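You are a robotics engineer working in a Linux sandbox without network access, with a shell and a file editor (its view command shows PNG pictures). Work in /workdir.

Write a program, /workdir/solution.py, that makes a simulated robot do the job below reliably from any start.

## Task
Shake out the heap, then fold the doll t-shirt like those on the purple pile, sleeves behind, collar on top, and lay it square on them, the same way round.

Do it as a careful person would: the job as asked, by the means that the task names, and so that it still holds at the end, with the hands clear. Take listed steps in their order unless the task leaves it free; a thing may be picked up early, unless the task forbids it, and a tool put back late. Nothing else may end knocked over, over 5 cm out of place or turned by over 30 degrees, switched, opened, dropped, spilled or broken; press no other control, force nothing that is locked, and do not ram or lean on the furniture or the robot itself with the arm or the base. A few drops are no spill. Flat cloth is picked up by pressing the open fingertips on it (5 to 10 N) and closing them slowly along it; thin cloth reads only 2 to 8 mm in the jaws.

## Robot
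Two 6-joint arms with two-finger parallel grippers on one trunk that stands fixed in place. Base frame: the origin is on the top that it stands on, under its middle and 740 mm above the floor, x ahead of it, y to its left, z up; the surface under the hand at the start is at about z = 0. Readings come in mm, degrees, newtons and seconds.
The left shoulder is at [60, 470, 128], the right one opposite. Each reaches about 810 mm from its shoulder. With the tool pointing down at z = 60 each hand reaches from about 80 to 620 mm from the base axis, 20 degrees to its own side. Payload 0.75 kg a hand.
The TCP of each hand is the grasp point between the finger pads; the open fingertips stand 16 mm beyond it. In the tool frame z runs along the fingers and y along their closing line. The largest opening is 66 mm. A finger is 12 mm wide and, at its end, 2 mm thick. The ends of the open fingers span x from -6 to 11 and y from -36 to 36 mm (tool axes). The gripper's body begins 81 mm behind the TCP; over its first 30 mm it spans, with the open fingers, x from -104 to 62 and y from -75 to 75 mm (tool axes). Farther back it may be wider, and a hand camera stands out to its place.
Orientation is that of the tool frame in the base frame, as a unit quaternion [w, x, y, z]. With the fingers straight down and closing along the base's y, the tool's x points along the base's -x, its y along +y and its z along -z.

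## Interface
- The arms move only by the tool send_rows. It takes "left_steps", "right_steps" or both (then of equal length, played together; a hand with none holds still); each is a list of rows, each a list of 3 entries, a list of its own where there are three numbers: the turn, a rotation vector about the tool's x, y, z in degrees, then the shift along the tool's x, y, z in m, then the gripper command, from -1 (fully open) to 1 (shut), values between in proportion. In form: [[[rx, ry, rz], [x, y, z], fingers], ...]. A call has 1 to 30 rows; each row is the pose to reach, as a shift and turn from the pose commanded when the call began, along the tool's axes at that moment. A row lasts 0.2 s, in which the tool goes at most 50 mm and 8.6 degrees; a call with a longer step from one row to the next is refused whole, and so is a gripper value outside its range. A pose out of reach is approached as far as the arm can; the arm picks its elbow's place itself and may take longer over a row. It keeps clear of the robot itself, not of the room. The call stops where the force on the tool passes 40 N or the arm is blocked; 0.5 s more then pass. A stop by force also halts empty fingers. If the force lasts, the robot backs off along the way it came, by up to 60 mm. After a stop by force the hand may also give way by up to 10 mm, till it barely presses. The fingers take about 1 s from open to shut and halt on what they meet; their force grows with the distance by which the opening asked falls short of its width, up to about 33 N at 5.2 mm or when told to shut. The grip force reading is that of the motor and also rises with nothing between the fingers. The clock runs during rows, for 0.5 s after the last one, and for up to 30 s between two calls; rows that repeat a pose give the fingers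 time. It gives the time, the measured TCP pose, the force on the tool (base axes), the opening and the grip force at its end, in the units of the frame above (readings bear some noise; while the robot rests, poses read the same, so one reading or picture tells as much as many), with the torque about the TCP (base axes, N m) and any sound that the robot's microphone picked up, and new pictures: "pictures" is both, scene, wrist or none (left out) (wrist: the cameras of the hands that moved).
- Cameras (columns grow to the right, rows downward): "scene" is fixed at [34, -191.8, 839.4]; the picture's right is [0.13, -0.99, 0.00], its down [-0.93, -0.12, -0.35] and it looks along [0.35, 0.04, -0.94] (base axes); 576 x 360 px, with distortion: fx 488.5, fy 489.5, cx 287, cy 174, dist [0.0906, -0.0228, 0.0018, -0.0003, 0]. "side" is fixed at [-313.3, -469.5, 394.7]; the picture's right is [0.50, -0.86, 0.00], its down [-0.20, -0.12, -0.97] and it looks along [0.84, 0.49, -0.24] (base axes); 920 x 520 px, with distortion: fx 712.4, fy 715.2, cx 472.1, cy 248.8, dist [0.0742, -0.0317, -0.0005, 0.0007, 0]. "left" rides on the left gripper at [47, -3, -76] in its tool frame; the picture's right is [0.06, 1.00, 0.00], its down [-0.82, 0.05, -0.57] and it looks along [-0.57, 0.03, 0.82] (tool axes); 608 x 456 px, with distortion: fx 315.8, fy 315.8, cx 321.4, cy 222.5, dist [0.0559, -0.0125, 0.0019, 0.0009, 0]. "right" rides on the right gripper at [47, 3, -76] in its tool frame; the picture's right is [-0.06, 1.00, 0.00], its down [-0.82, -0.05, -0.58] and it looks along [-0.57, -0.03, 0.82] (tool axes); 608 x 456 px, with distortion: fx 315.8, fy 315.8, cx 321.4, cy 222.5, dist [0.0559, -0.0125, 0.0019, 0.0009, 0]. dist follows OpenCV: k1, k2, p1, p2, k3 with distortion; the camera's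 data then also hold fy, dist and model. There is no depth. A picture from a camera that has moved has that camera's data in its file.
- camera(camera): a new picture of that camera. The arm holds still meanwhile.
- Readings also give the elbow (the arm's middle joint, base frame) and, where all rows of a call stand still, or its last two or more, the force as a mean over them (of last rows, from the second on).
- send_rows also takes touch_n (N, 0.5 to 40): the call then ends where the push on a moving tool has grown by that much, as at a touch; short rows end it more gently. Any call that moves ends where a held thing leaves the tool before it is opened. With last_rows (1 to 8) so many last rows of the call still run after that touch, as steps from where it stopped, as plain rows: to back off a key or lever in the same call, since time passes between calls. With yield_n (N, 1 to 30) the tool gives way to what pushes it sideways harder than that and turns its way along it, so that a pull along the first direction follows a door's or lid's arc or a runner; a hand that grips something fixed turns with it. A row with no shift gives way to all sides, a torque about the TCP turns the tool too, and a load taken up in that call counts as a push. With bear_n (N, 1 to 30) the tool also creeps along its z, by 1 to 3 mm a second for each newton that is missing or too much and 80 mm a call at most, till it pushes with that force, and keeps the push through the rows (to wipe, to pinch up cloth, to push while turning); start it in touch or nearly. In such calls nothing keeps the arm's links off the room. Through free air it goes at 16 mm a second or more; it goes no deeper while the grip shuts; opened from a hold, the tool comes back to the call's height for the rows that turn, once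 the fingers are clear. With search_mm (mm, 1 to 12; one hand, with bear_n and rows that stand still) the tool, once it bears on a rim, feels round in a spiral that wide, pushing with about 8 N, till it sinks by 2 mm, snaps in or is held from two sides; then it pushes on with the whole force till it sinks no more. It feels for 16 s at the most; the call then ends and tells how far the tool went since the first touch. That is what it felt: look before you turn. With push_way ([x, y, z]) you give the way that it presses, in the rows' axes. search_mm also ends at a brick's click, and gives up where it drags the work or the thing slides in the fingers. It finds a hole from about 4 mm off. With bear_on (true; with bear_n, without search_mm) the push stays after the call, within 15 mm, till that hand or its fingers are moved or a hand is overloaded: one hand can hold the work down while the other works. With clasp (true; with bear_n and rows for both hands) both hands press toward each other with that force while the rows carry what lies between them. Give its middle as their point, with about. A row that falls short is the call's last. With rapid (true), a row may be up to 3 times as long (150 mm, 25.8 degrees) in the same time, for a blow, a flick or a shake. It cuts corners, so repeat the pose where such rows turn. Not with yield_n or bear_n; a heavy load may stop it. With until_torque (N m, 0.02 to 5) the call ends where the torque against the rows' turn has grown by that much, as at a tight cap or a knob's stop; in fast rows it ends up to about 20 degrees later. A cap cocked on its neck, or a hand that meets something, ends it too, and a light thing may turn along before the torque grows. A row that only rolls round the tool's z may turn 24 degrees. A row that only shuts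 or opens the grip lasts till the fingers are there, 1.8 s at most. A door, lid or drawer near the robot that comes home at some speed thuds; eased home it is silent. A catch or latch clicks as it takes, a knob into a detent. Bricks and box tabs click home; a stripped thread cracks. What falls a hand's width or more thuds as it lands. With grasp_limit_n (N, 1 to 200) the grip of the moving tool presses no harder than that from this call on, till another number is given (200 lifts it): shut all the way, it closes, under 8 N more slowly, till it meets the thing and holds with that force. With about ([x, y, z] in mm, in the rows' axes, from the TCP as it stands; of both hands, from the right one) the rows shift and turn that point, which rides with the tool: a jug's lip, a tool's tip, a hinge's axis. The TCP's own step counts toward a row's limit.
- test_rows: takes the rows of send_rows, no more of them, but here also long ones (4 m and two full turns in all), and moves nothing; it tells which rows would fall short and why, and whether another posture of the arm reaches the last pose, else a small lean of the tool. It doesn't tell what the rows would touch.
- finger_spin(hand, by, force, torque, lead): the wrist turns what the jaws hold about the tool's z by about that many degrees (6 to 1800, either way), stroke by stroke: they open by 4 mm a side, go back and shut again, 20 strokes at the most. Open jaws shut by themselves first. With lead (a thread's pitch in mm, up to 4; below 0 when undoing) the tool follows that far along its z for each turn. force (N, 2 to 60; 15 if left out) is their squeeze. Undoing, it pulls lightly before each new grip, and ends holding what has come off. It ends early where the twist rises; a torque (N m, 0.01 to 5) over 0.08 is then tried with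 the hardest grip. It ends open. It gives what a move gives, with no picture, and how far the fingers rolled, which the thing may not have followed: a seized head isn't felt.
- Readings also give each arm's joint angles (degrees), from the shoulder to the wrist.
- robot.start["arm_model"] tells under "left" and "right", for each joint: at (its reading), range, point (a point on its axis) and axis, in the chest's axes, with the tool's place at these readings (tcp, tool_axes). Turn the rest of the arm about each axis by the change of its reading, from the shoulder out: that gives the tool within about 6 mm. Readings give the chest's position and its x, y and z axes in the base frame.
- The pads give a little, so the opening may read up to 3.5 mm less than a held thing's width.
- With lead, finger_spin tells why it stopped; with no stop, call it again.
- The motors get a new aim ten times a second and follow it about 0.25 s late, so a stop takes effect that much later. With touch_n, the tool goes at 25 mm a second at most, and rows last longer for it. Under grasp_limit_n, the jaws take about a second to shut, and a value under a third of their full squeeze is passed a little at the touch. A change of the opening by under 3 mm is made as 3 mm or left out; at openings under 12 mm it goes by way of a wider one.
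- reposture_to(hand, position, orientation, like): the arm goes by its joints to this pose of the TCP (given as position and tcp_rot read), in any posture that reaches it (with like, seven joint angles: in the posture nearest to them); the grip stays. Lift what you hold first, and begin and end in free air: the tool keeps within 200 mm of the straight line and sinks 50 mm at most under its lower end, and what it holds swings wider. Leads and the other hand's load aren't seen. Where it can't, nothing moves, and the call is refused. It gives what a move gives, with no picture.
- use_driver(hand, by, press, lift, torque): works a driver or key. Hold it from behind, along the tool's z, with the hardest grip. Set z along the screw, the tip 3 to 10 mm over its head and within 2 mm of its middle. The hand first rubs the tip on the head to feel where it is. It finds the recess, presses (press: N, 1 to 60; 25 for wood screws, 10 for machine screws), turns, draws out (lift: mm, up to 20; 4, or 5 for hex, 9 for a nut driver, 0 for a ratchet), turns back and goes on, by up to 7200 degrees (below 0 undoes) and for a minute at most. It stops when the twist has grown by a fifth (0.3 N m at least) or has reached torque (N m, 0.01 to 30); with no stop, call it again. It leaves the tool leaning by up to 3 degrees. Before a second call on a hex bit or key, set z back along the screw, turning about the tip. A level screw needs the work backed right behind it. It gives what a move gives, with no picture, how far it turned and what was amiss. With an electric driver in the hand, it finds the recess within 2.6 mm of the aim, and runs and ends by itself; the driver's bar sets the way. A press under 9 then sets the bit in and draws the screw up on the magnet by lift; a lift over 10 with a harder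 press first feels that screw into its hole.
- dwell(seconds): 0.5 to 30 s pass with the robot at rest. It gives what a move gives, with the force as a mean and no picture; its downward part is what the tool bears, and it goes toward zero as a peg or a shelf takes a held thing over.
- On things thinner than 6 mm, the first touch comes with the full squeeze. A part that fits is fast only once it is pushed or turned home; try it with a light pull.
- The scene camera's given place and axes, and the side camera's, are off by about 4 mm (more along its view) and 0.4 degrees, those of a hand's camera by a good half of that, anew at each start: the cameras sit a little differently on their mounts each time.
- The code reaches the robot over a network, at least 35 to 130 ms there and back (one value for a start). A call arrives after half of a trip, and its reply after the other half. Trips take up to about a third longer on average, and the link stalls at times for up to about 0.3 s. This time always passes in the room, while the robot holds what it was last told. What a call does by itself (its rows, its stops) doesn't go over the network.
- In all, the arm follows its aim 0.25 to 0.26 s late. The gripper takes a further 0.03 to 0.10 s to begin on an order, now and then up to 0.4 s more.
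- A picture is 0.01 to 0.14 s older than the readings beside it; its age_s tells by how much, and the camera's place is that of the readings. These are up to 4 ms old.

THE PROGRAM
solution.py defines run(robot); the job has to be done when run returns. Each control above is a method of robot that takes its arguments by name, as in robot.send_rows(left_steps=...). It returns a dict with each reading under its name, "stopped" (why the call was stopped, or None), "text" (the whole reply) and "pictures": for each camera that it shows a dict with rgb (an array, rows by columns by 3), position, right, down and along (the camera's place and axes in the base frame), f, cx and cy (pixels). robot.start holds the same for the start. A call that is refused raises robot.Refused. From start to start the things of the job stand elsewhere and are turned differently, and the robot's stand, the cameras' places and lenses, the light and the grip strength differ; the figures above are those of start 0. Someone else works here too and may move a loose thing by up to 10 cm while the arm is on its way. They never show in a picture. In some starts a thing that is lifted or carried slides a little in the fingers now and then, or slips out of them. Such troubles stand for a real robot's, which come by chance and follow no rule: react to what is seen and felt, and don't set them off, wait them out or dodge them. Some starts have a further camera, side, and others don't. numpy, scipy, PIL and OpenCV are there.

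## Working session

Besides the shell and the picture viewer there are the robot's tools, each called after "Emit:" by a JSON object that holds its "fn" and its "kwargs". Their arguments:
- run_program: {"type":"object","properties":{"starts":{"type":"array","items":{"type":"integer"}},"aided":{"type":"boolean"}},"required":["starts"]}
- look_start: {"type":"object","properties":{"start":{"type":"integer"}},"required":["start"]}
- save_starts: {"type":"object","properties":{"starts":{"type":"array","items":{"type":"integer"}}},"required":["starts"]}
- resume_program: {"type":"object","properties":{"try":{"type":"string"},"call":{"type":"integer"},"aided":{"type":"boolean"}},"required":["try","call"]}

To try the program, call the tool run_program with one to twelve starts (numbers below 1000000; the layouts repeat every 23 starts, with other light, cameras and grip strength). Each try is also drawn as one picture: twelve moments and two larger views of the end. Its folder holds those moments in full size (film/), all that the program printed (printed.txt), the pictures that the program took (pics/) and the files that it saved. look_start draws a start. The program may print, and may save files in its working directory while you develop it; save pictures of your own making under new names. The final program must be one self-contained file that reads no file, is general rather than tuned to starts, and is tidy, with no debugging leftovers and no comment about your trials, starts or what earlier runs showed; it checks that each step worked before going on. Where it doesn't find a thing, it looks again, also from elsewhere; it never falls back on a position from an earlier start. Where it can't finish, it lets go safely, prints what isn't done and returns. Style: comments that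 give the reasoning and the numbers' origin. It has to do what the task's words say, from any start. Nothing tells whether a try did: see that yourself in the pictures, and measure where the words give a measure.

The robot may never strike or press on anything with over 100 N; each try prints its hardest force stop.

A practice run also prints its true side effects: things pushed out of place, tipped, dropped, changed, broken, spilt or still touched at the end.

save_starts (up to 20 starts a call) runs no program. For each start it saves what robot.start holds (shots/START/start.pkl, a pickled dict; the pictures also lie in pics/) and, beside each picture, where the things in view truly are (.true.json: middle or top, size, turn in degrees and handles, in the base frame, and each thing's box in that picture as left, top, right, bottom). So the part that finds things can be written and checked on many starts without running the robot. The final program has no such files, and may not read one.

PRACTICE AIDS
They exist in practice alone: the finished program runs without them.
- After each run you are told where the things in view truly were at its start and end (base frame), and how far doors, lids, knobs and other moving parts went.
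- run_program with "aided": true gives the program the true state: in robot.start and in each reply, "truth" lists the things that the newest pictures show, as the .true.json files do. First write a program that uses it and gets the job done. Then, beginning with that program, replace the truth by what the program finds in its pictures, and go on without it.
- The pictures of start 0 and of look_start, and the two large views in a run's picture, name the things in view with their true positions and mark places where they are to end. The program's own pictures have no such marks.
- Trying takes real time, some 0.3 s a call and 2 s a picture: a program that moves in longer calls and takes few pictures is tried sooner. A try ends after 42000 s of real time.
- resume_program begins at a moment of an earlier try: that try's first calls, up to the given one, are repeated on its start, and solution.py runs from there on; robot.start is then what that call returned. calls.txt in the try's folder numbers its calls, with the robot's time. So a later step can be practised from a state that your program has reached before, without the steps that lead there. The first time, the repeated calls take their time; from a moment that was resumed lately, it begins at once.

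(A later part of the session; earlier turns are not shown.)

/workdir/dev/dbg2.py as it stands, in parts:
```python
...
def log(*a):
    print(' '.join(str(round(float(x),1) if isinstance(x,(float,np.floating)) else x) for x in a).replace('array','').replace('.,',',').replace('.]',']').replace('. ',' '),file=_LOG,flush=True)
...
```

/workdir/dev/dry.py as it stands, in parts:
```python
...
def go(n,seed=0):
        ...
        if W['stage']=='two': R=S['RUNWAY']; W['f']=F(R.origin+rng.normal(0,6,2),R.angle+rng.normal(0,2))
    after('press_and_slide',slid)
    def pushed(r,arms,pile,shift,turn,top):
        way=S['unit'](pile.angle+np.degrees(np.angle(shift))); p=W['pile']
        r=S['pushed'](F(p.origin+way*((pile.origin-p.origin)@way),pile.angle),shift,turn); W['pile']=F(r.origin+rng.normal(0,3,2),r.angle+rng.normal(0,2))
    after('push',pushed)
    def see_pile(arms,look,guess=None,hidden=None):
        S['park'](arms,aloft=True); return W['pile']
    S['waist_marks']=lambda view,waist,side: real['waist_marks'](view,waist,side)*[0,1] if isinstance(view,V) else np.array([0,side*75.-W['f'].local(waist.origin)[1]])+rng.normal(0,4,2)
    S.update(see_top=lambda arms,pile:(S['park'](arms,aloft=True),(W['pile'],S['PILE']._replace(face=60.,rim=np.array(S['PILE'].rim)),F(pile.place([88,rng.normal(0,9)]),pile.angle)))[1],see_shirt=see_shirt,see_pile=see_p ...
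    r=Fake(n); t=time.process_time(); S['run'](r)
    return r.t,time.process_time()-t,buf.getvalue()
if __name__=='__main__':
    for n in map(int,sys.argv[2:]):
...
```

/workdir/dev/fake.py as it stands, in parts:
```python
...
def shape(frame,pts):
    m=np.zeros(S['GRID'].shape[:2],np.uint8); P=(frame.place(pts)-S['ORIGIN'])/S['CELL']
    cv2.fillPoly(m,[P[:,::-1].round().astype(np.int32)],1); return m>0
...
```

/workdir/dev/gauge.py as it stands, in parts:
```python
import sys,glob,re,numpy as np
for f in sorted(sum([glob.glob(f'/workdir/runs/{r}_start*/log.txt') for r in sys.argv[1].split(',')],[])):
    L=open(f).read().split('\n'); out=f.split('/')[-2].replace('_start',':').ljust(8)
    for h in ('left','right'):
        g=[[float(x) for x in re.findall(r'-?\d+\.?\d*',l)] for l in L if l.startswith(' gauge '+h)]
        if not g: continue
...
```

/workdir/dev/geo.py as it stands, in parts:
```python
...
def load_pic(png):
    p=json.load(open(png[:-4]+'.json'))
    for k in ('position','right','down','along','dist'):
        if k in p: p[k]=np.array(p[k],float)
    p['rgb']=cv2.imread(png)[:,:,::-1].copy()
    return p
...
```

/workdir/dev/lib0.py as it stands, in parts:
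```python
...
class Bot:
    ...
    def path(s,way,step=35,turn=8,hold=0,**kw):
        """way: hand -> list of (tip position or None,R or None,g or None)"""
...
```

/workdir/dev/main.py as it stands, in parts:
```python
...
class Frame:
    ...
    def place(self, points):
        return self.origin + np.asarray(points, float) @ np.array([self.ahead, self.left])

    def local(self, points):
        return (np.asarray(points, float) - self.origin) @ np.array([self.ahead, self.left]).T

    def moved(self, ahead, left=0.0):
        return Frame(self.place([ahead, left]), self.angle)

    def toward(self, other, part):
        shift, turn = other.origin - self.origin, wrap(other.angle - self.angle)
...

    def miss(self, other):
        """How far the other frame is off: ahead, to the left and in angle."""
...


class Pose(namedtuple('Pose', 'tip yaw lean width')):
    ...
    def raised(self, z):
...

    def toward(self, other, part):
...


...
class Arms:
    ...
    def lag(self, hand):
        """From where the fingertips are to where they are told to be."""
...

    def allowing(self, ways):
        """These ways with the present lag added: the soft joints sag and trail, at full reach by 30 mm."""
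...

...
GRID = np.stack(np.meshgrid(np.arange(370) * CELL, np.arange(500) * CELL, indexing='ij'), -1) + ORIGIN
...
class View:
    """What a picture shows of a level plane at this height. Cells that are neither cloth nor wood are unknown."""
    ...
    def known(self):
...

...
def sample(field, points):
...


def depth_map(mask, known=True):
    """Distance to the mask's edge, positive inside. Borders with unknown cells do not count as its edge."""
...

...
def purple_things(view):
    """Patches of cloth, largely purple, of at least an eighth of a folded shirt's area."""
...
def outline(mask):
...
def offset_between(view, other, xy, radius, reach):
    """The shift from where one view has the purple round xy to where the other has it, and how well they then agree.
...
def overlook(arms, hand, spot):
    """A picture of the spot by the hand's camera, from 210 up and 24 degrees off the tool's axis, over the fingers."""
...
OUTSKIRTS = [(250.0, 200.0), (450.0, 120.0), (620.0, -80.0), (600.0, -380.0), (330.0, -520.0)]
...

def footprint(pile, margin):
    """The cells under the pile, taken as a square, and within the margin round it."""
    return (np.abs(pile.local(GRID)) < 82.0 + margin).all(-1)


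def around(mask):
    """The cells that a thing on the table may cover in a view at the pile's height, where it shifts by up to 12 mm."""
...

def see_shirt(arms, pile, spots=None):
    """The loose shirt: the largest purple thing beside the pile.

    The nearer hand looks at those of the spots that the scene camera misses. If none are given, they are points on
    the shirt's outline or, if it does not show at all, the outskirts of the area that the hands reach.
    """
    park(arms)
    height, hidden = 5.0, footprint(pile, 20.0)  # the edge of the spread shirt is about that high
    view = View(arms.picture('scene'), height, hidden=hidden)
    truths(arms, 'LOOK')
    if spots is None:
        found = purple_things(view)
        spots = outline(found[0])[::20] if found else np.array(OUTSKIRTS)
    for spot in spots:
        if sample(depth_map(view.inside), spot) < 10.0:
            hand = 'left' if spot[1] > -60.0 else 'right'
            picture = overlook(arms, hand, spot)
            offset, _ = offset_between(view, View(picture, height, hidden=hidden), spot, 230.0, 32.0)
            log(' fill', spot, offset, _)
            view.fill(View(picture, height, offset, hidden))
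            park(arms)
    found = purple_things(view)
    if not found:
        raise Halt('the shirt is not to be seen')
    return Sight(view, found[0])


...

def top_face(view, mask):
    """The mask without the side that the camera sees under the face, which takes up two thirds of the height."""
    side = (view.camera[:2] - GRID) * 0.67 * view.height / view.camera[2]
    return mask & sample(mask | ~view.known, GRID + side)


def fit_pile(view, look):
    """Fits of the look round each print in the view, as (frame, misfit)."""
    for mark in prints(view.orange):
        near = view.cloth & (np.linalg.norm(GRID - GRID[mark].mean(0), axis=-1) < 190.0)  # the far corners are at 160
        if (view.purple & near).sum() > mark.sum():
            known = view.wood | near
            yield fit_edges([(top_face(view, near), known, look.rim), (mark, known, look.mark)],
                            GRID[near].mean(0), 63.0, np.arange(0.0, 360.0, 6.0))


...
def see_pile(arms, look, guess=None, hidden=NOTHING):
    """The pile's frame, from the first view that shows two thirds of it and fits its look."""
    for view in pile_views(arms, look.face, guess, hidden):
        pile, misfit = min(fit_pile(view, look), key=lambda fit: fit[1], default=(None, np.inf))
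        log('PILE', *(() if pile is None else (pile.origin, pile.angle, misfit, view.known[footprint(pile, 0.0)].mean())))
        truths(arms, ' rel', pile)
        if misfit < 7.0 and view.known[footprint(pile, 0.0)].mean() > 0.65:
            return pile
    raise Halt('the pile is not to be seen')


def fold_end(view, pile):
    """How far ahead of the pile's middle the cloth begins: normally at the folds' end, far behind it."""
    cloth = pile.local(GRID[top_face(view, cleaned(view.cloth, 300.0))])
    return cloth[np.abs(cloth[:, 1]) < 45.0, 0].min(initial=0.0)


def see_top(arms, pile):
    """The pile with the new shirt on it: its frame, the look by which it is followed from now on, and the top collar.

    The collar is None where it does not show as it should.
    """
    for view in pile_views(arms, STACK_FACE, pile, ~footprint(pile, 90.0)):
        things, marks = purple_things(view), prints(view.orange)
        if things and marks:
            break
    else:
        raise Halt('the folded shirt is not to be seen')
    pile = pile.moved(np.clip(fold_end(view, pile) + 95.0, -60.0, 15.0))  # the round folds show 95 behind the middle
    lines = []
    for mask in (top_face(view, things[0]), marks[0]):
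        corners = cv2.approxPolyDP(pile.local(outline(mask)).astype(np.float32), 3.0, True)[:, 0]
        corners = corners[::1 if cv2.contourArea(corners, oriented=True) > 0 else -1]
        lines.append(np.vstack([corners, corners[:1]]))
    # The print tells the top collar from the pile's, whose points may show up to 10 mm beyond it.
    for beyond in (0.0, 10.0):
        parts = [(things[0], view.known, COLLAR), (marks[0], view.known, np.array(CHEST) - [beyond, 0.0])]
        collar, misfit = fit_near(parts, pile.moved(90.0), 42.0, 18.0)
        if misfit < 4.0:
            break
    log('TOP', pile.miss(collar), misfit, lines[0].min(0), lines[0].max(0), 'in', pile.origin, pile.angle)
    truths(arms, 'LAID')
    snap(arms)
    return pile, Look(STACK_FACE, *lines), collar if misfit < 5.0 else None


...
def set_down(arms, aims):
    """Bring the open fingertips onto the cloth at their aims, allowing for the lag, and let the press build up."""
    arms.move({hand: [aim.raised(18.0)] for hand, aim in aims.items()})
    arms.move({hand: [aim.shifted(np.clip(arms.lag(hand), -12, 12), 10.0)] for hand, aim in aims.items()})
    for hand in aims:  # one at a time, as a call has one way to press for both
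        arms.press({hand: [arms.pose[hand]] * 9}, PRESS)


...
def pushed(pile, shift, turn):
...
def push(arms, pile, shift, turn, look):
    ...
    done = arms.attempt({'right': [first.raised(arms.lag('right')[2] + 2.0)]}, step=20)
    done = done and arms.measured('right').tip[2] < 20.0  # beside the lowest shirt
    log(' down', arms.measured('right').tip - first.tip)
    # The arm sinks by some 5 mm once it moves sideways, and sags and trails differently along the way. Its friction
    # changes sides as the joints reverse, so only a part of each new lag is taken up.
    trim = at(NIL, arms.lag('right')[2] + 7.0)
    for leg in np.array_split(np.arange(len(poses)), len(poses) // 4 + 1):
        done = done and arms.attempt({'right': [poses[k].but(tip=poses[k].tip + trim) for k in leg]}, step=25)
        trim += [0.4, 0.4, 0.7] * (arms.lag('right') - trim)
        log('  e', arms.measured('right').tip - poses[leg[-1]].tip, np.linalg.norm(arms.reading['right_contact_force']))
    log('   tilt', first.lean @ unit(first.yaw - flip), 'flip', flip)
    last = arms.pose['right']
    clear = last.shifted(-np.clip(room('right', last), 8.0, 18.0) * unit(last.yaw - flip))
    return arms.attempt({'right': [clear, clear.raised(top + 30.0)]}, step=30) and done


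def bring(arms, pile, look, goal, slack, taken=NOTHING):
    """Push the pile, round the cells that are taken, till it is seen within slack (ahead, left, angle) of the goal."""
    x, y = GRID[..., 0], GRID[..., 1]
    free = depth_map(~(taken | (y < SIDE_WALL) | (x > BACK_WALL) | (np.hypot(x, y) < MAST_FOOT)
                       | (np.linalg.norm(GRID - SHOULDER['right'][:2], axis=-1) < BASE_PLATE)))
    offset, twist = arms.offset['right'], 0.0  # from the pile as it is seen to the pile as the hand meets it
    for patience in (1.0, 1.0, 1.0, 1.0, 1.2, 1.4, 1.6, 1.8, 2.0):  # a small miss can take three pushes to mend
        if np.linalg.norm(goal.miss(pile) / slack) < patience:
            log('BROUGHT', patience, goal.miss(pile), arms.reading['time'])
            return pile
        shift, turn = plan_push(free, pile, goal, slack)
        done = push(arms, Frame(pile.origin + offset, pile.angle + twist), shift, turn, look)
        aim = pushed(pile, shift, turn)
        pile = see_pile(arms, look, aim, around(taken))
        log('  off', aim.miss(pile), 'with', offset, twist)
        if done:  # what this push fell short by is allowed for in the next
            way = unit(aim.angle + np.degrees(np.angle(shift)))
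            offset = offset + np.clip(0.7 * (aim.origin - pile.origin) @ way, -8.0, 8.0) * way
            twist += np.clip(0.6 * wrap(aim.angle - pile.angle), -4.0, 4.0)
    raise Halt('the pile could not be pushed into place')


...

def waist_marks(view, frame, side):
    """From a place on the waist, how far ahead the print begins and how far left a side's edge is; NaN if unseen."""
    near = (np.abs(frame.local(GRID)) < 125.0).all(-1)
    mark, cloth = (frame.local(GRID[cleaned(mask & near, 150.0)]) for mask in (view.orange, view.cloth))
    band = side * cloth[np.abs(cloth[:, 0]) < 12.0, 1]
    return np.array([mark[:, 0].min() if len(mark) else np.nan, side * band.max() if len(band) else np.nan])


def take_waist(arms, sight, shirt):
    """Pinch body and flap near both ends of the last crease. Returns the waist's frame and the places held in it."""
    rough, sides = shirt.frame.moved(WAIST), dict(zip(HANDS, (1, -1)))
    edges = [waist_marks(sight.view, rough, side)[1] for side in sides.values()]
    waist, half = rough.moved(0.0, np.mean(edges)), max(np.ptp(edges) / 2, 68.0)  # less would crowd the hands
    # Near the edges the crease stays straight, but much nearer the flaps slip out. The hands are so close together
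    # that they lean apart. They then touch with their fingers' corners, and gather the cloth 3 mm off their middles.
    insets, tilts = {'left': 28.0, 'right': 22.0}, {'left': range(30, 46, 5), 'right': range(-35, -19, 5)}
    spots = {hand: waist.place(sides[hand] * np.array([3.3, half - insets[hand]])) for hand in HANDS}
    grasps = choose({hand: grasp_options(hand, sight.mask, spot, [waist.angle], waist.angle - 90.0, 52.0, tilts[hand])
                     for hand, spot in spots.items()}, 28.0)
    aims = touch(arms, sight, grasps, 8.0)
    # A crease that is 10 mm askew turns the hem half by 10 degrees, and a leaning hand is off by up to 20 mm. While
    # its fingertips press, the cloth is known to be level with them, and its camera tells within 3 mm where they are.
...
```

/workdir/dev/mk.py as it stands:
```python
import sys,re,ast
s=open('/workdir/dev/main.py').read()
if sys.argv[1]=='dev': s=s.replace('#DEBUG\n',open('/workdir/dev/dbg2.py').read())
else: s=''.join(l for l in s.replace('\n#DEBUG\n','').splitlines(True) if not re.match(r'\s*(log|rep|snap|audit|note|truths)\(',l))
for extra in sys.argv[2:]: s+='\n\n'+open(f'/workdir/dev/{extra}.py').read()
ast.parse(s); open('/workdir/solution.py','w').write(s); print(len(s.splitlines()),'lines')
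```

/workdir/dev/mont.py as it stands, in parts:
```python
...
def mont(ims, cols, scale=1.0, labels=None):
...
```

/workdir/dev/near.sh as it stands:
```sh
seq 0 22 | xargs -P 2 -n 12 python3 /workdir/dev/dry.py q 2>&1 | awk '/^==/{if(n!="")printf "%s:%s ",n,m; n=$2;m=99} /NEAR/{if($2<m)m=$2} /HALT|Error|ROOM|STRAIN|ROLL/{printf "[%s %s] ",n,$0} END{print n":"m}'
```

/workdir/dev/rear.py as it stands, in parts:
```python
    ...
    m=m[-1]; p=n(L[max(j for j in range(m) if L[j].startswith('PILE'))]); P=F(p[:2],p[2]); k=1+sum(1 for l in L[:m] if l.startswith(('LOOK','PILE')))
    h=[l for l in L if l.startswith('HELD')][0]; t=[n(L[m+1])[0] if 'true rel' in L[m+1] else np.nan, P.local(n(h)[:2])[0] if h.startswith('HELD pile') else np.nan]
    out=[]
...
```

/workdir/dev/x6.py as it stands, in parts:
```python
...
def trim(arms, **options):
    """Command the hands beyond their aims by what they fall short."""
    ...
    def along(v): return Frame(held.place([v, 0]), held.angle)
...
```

```bash
cd /workdir; cat > dev/pics.py <<'E'
"""pics.py cols run:start:name ... : raw pictures side by side"""
import sys,cv2,numpy as np
sys.path.insert(0,'/workdir/dev'); from mont import mont
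ims=[];lab=[]
for a in sys.argv[2:]:
    r,s,n=a.split(':'); im=cv2.imread(f'/workdir/runs/{r}_start{s}/pics/{n}.png'); ims.append(cv2.resize(im,(500,int(500*im.shape[0]/im.shape[1])))); lab.append(s+' '+n)
h=max(i.shape[0] for i in ims); ims=[np.pad(i,((0,h-i.shape[0]),(0,0),(0,0))) for i in ims]
cv2.imwrite('/workdir/view/a.png',mont(ims,int(sys.argv[1]),1,lab))
E
python3 dev/pics.py 3 045:134:128_scene 045:241:180_scene 045:241:206_scene 045:159:069_scene 045:159:071_left 045:252:025_scene
```

```text
(no output)
```

View /workdir/view/a.png

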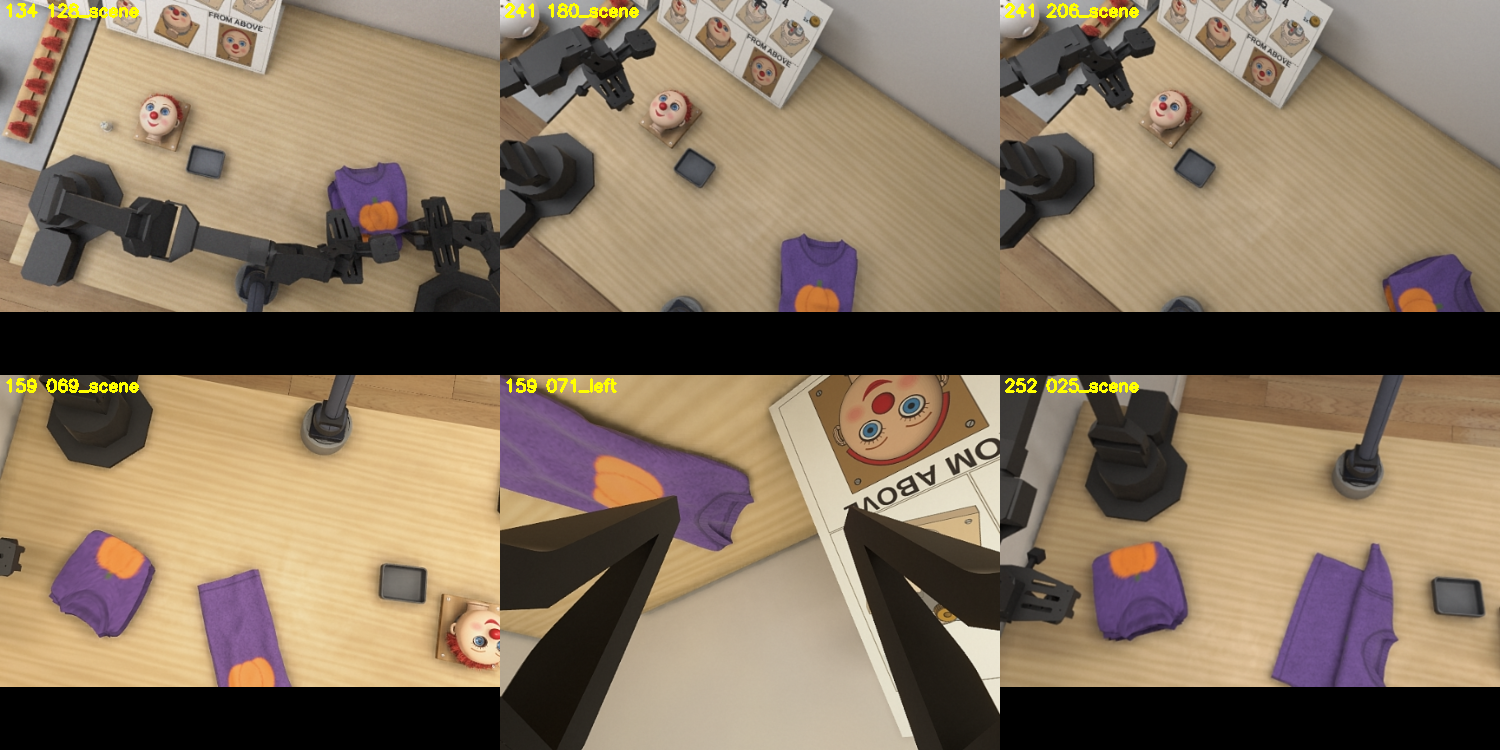

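```bash
cd /workdir; cat > dev/mids.py <<'E'
"""mids.py runs : fold_end estimators at MID against the truth; print's end from the collar on the runway"""
import sys,glob,re
sys.path.insert(0,'/workdir/dev')
from geo import *
from fake import S
num=lambda s:[float(x) for x in re.findall(r'-?\d+\.?\d*',s)]
F=S['Frame']; G=S['GRID']
def cases(runs):
  for d in sorted(sum([glob.glob(f'/workdir/runs/{r}_start*') for r in runs.split(',')],[])):
    L=open(d+'/log.txt').read().split('\n'); m=[i for i,l in enumerate(L) if l.startswith('MID')]
    if not m: continue
    m=m[-1]; p=num(L[max(j for j in range(m) if L[j].startswith('PILE'))]); pile=F(p[:2],p[2])
    P=sorted(glob.glob(d+'/pics/*.png')); names=[x.split('/')[-1] for x in P]
    lastleft=max(i for i,x in enumerate(names) if 'left' in x); mid=next(P[i] for i in range(lastleft,len(P)) if 'scene' in names[i])
    yield d.split('/')[-1].replace('_start',':'),L,m,pile,mid,P
if __name__=='__main__':
  for name,L,m,pile,mid,P in cases(sys.argv[1]):
    true=num(L[m+1])[0] if 'true rel' in L[m+1] else np.nan
    v=S['View'](load_pic(mid),33.,hidden=~S['footprint'](pile,90.))
    out=[]
    for mask in (S['top_face'](v,S['cleaned'](v.cloth,300.)),S['top_face'](v,S['cleaned'](v.cloth,60.))):
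        c=pile.local(G[mask]); out+=[c[np.abs(c[:,1])<b,0].min(initial=0)+86 for b in (45,60,90)]
    ly=num([l for l in L[:m] if l.startswith('lying')][-1]); fr=F(ly[:2],ly[8]); first=next(j for j,l in enumerate(L) if l.startswith('BROUGHT'))
    sc=[x for x in P if 'scene' in x]; k=sc.index(mid)-sum(1 for l in L[:first] if l.startswith('  plan'))-2
    w=S['waist_marks'](S['View'](load_pic(sc[k]),5.),fr.moved(-182),1)
    print(name.ljust(8),'true',true,'est',np.round(out),'print',round(w[0],1) if w[0]==w[0] else w[0],'len',ly[9])
E
python3 dev/mids.py 041,042,043,045
```

```text
041:127  true -12.0 est [-13. -13. -13. -13. -13. -13.] print 6.7 len 343.9
041:13   true -10.0 est [-8. -9. -9. -8. -9. -9.] print 6.9 len 344.0
041:133  true -2.0 est [-7. -7. -7. -7. -7. -7.] print 12.6 len 340.6
041:154  true -8.0 est [-9. -9. -9. -9. -9. -9.] print 10.6 len 345.1
041:16   true -2.0 est [2. 2. 2. 2. 2. 2.] print 9.3 len 347.7
041:17   true -1.0 est [-2. -2. -2. -2. -2. -2.] print 8.7 len 343.2
041:200  true -4.0 est [-11. -11. -11. -11. -11. -11.] print 10.7 len 342.0
041:203  true -22.0 est [-22. -22. -22. -22. -22. -22.] print 6.3 len 344.8
041:205  true -3.0 est [-6. -6. -6. -6. -6. -6.] print 8.7 len 341.5
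041:209  true -12.0 est [2. 2. 2. 2. 2. 2.] print 9.3 len 341.3
041:212  true -22.0 est [-15. -15. -15. -15. -15. -15.] print 12.7 len 340.0
041:213  true -10.0 est [-13. -13. -13. -13. -13. -13.] print 9.5 len 341.6
042:215  true -12.0 est [-11. -11. -11. -11. -11. -11.] print 7.1 len 348.9
042:216  true -8.0 est [-12. -12. -12. -12. -12. -12.] print 12.6 len 340.4
042:217  true -2.0 est [0. 0. 0. 0. 0. 0.] print 7.5 len 343.0
042:218  true 14.0 est [9. 9. 9. 9. 9. 9.] print 7.3 len 342.6
042:219  true -16.0 est [-6. -6. -6. -6. -6. -6.] print 4.7 len 346.4
042:220  true -22.0 est [-14. -14. -14. -14. -14. -14.] print 9.7 len 342.9
042:221  true 6.0 est [-2. -2. -2. -2. -2. -2.] print 6.8 len 348.7
042:222  true -8.0 est [-8. -8. -8. -8. -8. -8.] print 12.3 len 339.3
042:223  true -18.0 est [-10. -10. -10. -10. -10. -10.] print 9.7 len 345.5
042:224  true -10.0 est [-8. -8. -8. -8. -8. -8.] print 11.0 len 344.2
042:225  true -2.0 est [20.  7.  7. 20.  7.  7.] print 6.9 len 345.8
043:226  true nan est [-17. -17. -17. -17. -17. -17.] print 8.9 len 344.0
043:227  true nan est [1. 1. 1. 1. 1. 1.] print 5.8 len 346.9
043:228  true nan est [-0. -0. -0. -0. -0. -0.] print 12.3 len 343.2
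043:229  true nan est [-6. -6. -6. -6. -6. -6.] print 2.0 len 350.1
043:230  true nan est [-1. -1. -1. -1. -1. -1.] print 9.1 len 342.2
043:231  true nan est [-5. -5. -5. -5. -5. -5.] print 4.9 len 348.0
043:233  true nan est [-10. -10. -10. -10. -10. -10.] print 5.8 len 344.6
043:234  true nan est [-5. -5. -5. -5. -5. -5.] print 12.9 len 344.2
043:235  true nan est [-3. -3. -3. -3. -3. -3.] print 11.6 len 346.2
043:236  true nan est [0. 0. 0. 0. 0. 0.] print 10.3 len 343.5
043:237  true nan est [-3. -3. -3. -3. -3. -3.] print 9.5 len 349.1
045:134  true -27.0 est [  7. -21. -21.   7. -21. -21.] print 8.8 len 344.4
045:15   true 1.0 est [-2. -2. -2. -2. -2. -2.] print 1.1 len 347.2
045:152  true -7.0 est [26. 26.  6. 26. 26.  6.] print 6.0 len 349.5
045:153  true 3.0 est [-3. -3. -3. -3. -3. -3.] print -4.0 len 349.2
045:159  true -19.0 est [-19. -19. -19. -19. -19. -19.] print 18.4 len 330.0
045:209  true -5.0 est [-2. -2. -2. -2. -2. -2.] print 10.3 len 341.5
045:224  true -6.0 est [-3. -3. -3. -3. -3. -3.] print 6.5 len 346.0
045:228  true -7.0 est [25. 18. 16. 25. 18. 16.] print 7.1 len 344.4
045:232  true 1.0 est [-3. -3. -3. -3. -3. -3.] print 5.0 len 347.4
045:241  true 4.0 est [14. 14. 14. 14. 14. 14.] print 8.5 len 346.6
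045:25   true -10.0 est [-3. -3. -3. -3. -3. -3.] print 7.4 len 339.1
```

```bash
cd /workdir; cat > dev/looks.py <<'E'
"""looks.py runs : the stack at the end, fitted with the model look, against the truth and the learnt look"""
import sys; sys.path.insert(0,'/workdir/dev')
from mids import *
look=S['PILE']._replace(face=60.)
for name,L,m,pile,mid,P in cases(sys.argv[1]):
    e=[l for l in L if l.startswith('END pile')]; pl=[num(l) for l in L if l.startswith('PILE [')][-1]
    sc=[x for x in P if 'scene' in x]; v=S['View'](load_pic(sc[-1]),60.)
    f,c=min(S['fit_pile'](v,look),key=lambda f:f[1],default=(None,9))
    t=num(e[0])[:3] if e else None
    if f is None: print(name,'none'); continue
    T=F(t[:2],t[2]) if t else F(pl[:2],pl[2])
    print(name.ljust(8),'model',T.miss(f),round(c,1),'known',round(v.known[S['footprint'](f,0)].mean(),2),'| learnt',T.miss(F(pl[:2],pl[2])),pl[3])
E
python3 dev/looks.py 042,045
```

```text
042:215  model [ 6.  3. 10.] 5.7 known 0.97 | learnt [0. 8. 4.] 2.5
042:216  model [ 4. -2.  5.] 5.8 known 0.97 | learnt [0. 0. 4.] 4.4
042:217  model [-0.  7. 12.] 5.5 known 0.78 | learnt [-3. -5. -9.] 2.3
042:218  model [-16. -11.  12.] 6.0 known 0.97 | learnt [-18. -18.  -3.] 3.7
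042:219  model [9. 1. 4.] 5.6 known 0.97 | learnt [8. 9. 6.] 3.0
042:220  model [14.  3. 10.] 5.0 known 0.91 | learnt [12.  5.  6.] 2.8
042:221  model [  7. -24.  -8.] 7.4 known 0.96 | learnt [  5. -11.   0.] 4.0
042:222  model [10. -3.  1.] 5.0 known 0.97 | learnt [-1. -5.  0.] 3.2
042:223  model [ 5. 13.  7.] 5.8 known 0.95 | learnt [ 2. 11.  2.] 4.2
042:224  model [0. 1. 5.] 5.7 known 0.97 | learnt [-8. -1.  3.] 3.3
042:225  model [ -4. -17.  -9.] 6.1 known 0.96 | learnt [ 3. -6. -1.] 3.0
045:134 none
045:15 none
045:152 none
045:153  model [-5. -7.  7.] 5.2 known 0.98 | learnt [-5. -4.  2.] 2.6
045:159  model [27. -7. 13.] 7.5 known 0.98 | learnt [7. 1. 6.] 4.6
045:209  model [ 5. 13.  7.] 5.1 known 0.97 | learnt [-0.  7.  2.] 3.6
045:224  model [4. 3. 6.] 6.4 known 0.97 | learnt [-3. -2.  1.] 4.1
045:228  model [ 15. -12.   7.] 6.9 known 0.97 | learnt [ 5. -8.  3.] 4.5
045:232 none
045:241  model [-13. -12. -85.] 3.8 known 0.6 | learnt [0. 0. 0.] 4.2
045:25   model [7. 7. 6.] 5.9 known 0.98 | learnt [6. 5. 0.] 2.6
```

```bash
cd /workdir; cat > dev/ed.py <<'E'
p='/workdir/dev/main.py'; s=open(p).read()
def sub(a,b):
    global s
    assert s.count(a)==1,(s.count(a),a)
    s=s.replace(a,b)
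def save(): open(p,'w').write(s)
E
python3 - <<'E'
exec(open('/workdir/dev/ed.py').read())
sub('''def see_shirt(arms, pile, spots=None):
    """The loose shirt: the largest purple thing beside the pile.

    The nearer hand looks at those of the spots that the scene camera misses. If none are given, they are points on
    the shirt's outline or, if it does not show at all, the outskirts of the area that the hands reach.
    """''','''def see_shirt(arms, pile, spots=()):
    """The loose shirt: the largest purple thing beside the pile.

    The nearer hand looks wherever the scene camera misses one of the spots, or cuts the shirt off. If the shirt does
    not show at all, the hands search the outskirts of the area that they reach.
    """''')
sub('''    if spots is None:
        found = purple_things(view)
        spots = outline(found[0])[::20] if found else np.array(OUTSKIRTS)
    for spot in spots:
        if sample(depth_map(view.inside), spot) < 10.0:
            hand = 'left' if spot[1] > -60.0 else 'right'
            picture = overlook(arms, hand, spot)
            offset, _ = offset_between(view, View(picture, height, hidden=hidden), spot, 230.0, 32.0)
''','''    found = purple_things(view)
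    for spot in np.array([*spots, *(outline(found[0])[::20] if found else OUTSKIRTS)]):
        margin = sample(depth_map(view.inside), spot)
        if margin < 10.0:
            hand = 'left' if spot[1] > -60.0 else 'right'
            picture = overlook(arms, hand, spot)
            # The two views are joined by a band that both show, up to 200 wide.
            offset, _ = offset_between(view, View(picture, height, hidden=hidden), spot, 200.0 - margin, 32.0)
''')
sub('''def fit_pile(view, look):
    """Fits of the look round each print in the view, as (frame, misfit)."""
''','''def fit_pile(view, look, guess):
    """Fits of the look round each print in the view, as (frame, misfit).

    A part of a square fits it four ways, so only the quarter turn round the guess is tried, if there is one.
    """
    angles = guess.angle + np.arange(-48.0, 49.0, 6.0) if guess else np.arange(0.0, 360.0, 6.0)
''')
sub('''                            GRID[near].mean(0), 63.0, np.arange(0.0, 360.0, 6.0))''','''                            GRID[near].mean(0), 63.0, angles)''')
sub("min(fit_pile(view, look), key","min(fit_pile(view, look, guess), key")
sub("return cloth[np.abs(cloth[:, 1]) < 45.0, 0].min(initial=0.0)","return cloth[np.abs(cloth[:, 1]) < 65.0, 0].min(initial=0.0)")
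sub('''    pile = pile.moved(np.clip(fold_end(view, pile) + 95.0, -60.0, 15.0))  # the round folds show 95 behind the middle
''','''    if sample(view.inside, pile.place([-100.0, 0.0])):  # the round folds show 95 behind the middle
        pile = pile.moved(np.clip(fold_end(view, pile) + 95.0, -60.0, 15.0))
''')
sub('''    """Bring the open fingertips onto the cloth at their aims, allowing for the lag, and let the press build up."""
    arms.move({hand: [aim.raised(18.0)] for hand, aim in aims.items()})
''','''    """Bring the open fingertips straight down onto the cloth at their aims, and let the press build up.

    They may be 10 mm lower than they read, so the lag is taken up well above, before they can push the cloth along.
    """
    arms.move(arms.allowing({hand: [aim.raised(28.0)] for hand, aim in aims.items()}))
''')
sub('''        trim += [0.4, 0.4, 0.7] * (arms.lag('right') - trim)
''','''        trim += [0.4, 0.4, 0.7] * (arms.lag('right') - trim)
        trim[2] = max(trim[2], 0.0)  # a hand that stays higher than it is told rests on something
''')
sub('''        aim = pushed(pile, shift, turn)
        pile = see_pile(arms, look, aim, around(taken))
''','''        aim = pushed(pile, shift, turn)
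        pile = see_pile(arms, look, aim if done else pile.toward(aim, 0.5), around(taken))
''')
sub('''    edges = [waist_marks(sight.view, rough, side)[1] for side in sides.values()]
    waist, half = rough.moved(0.0, np.mean(edges)), max(np.ptp(edges) / 2, 68.0)  # less would crowd the hands
''','''    print_ends, edges = zip(*(waist_marks(sight.view, rough, side) for side in sides.values()))
    # The print is a nearer and surer mark than the collar. It ends 8 short of the crease.
    waist = rough.moved(np.clip(print_ends[0] - 8.0, -30.0, 30.0), np.mean(edges))
    half = max(np.ptp(edges) / 2, 68.0)  # less would crowd the hands
''')
save()
E
grep -n 'waist_marks' dev/dry.py | cut -c1-60; sed -i "s/real\['waist_marks'\](view,waist,side)\*\[0,1\] if/real['waist_marks'](view,waist,side)*[0,1]+[8,0] if/; s/np.array(\[0,side\*75/np.array([8,side*75/" dev/dry.py; python3 dev/mk.py dev; sh dev/near.sh
cat > /tmp/t252.py <<'E'
import sys; sys.path.insert(0,'/workdir/dev')
from geo import *
from fake import S
import io
class A:
    def __init__(s,d,names): s.d=d; s.n=list(names); s.reading={}; s.pose={'left':S['PARK']['left'],'right':S['PARK']['right']}
    def move(s,*a,**k): pass
    def picture(s,c): n=s.n.pop(0); print('  pic',c,n); return load_pic(f'{s.d}/pics/{n}.png')
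S['_LOG']=sys.stdout
F=S['Frame']
for st,names,pile,g in ((252,['025_scene','029_right'],F((309,-400),23),S['SPREAD']),(159,['069_scene','071_left'],F((396,-373),-19),S['RUNWAY'])):
    sight,shirt=S['see_lying'](A(f'/workdir/runs/045_start{st}',names),pile,g); print(shirt.open_sides,shirt.length,shirt.misfit,S['waist_marks'](sight.view,shirt.frame.moved(-182),1))
E
python3 /tmp/t252.py
```

```text
36:    S['waist_marks']=lambda view,waist,side: real['waist_
1385 lines
12:99 13:99 14:99 15:99 16:13.8 17:99 18:18.1 19:99 20:9.4 21:99 22:99 0:12.7 1:99 2:99 3:12.4 4:13.7 5:15.7 6:99 7:99 8:15.1 9:99 10:99 11:99
  pic scene 025_scene
  pic right 029_right
 fill [436 -84] [ -4 -10] 1.0
lying [369  83] 77.0 1.8 | [ 305 -102] 76.0 1.9 | 70.9 195.6
[-1, 1] 195.60648600704096 1.8807794466996803 [ nan 125.]
  pic scene 069_scene
  pic left 071_left
 fill [656  12] [ 10 -28] 0.7
lying [639   7] 32.0 2.7 | [ 342 -143] 28.0 4.5 | 26.7 333.0
[] 332.9594581647768 4.488871229546411 [15. 64.]
```

```bash
cd /workdir; cp dev/main.py dev/main_046.py
```

```text
(no output)
```

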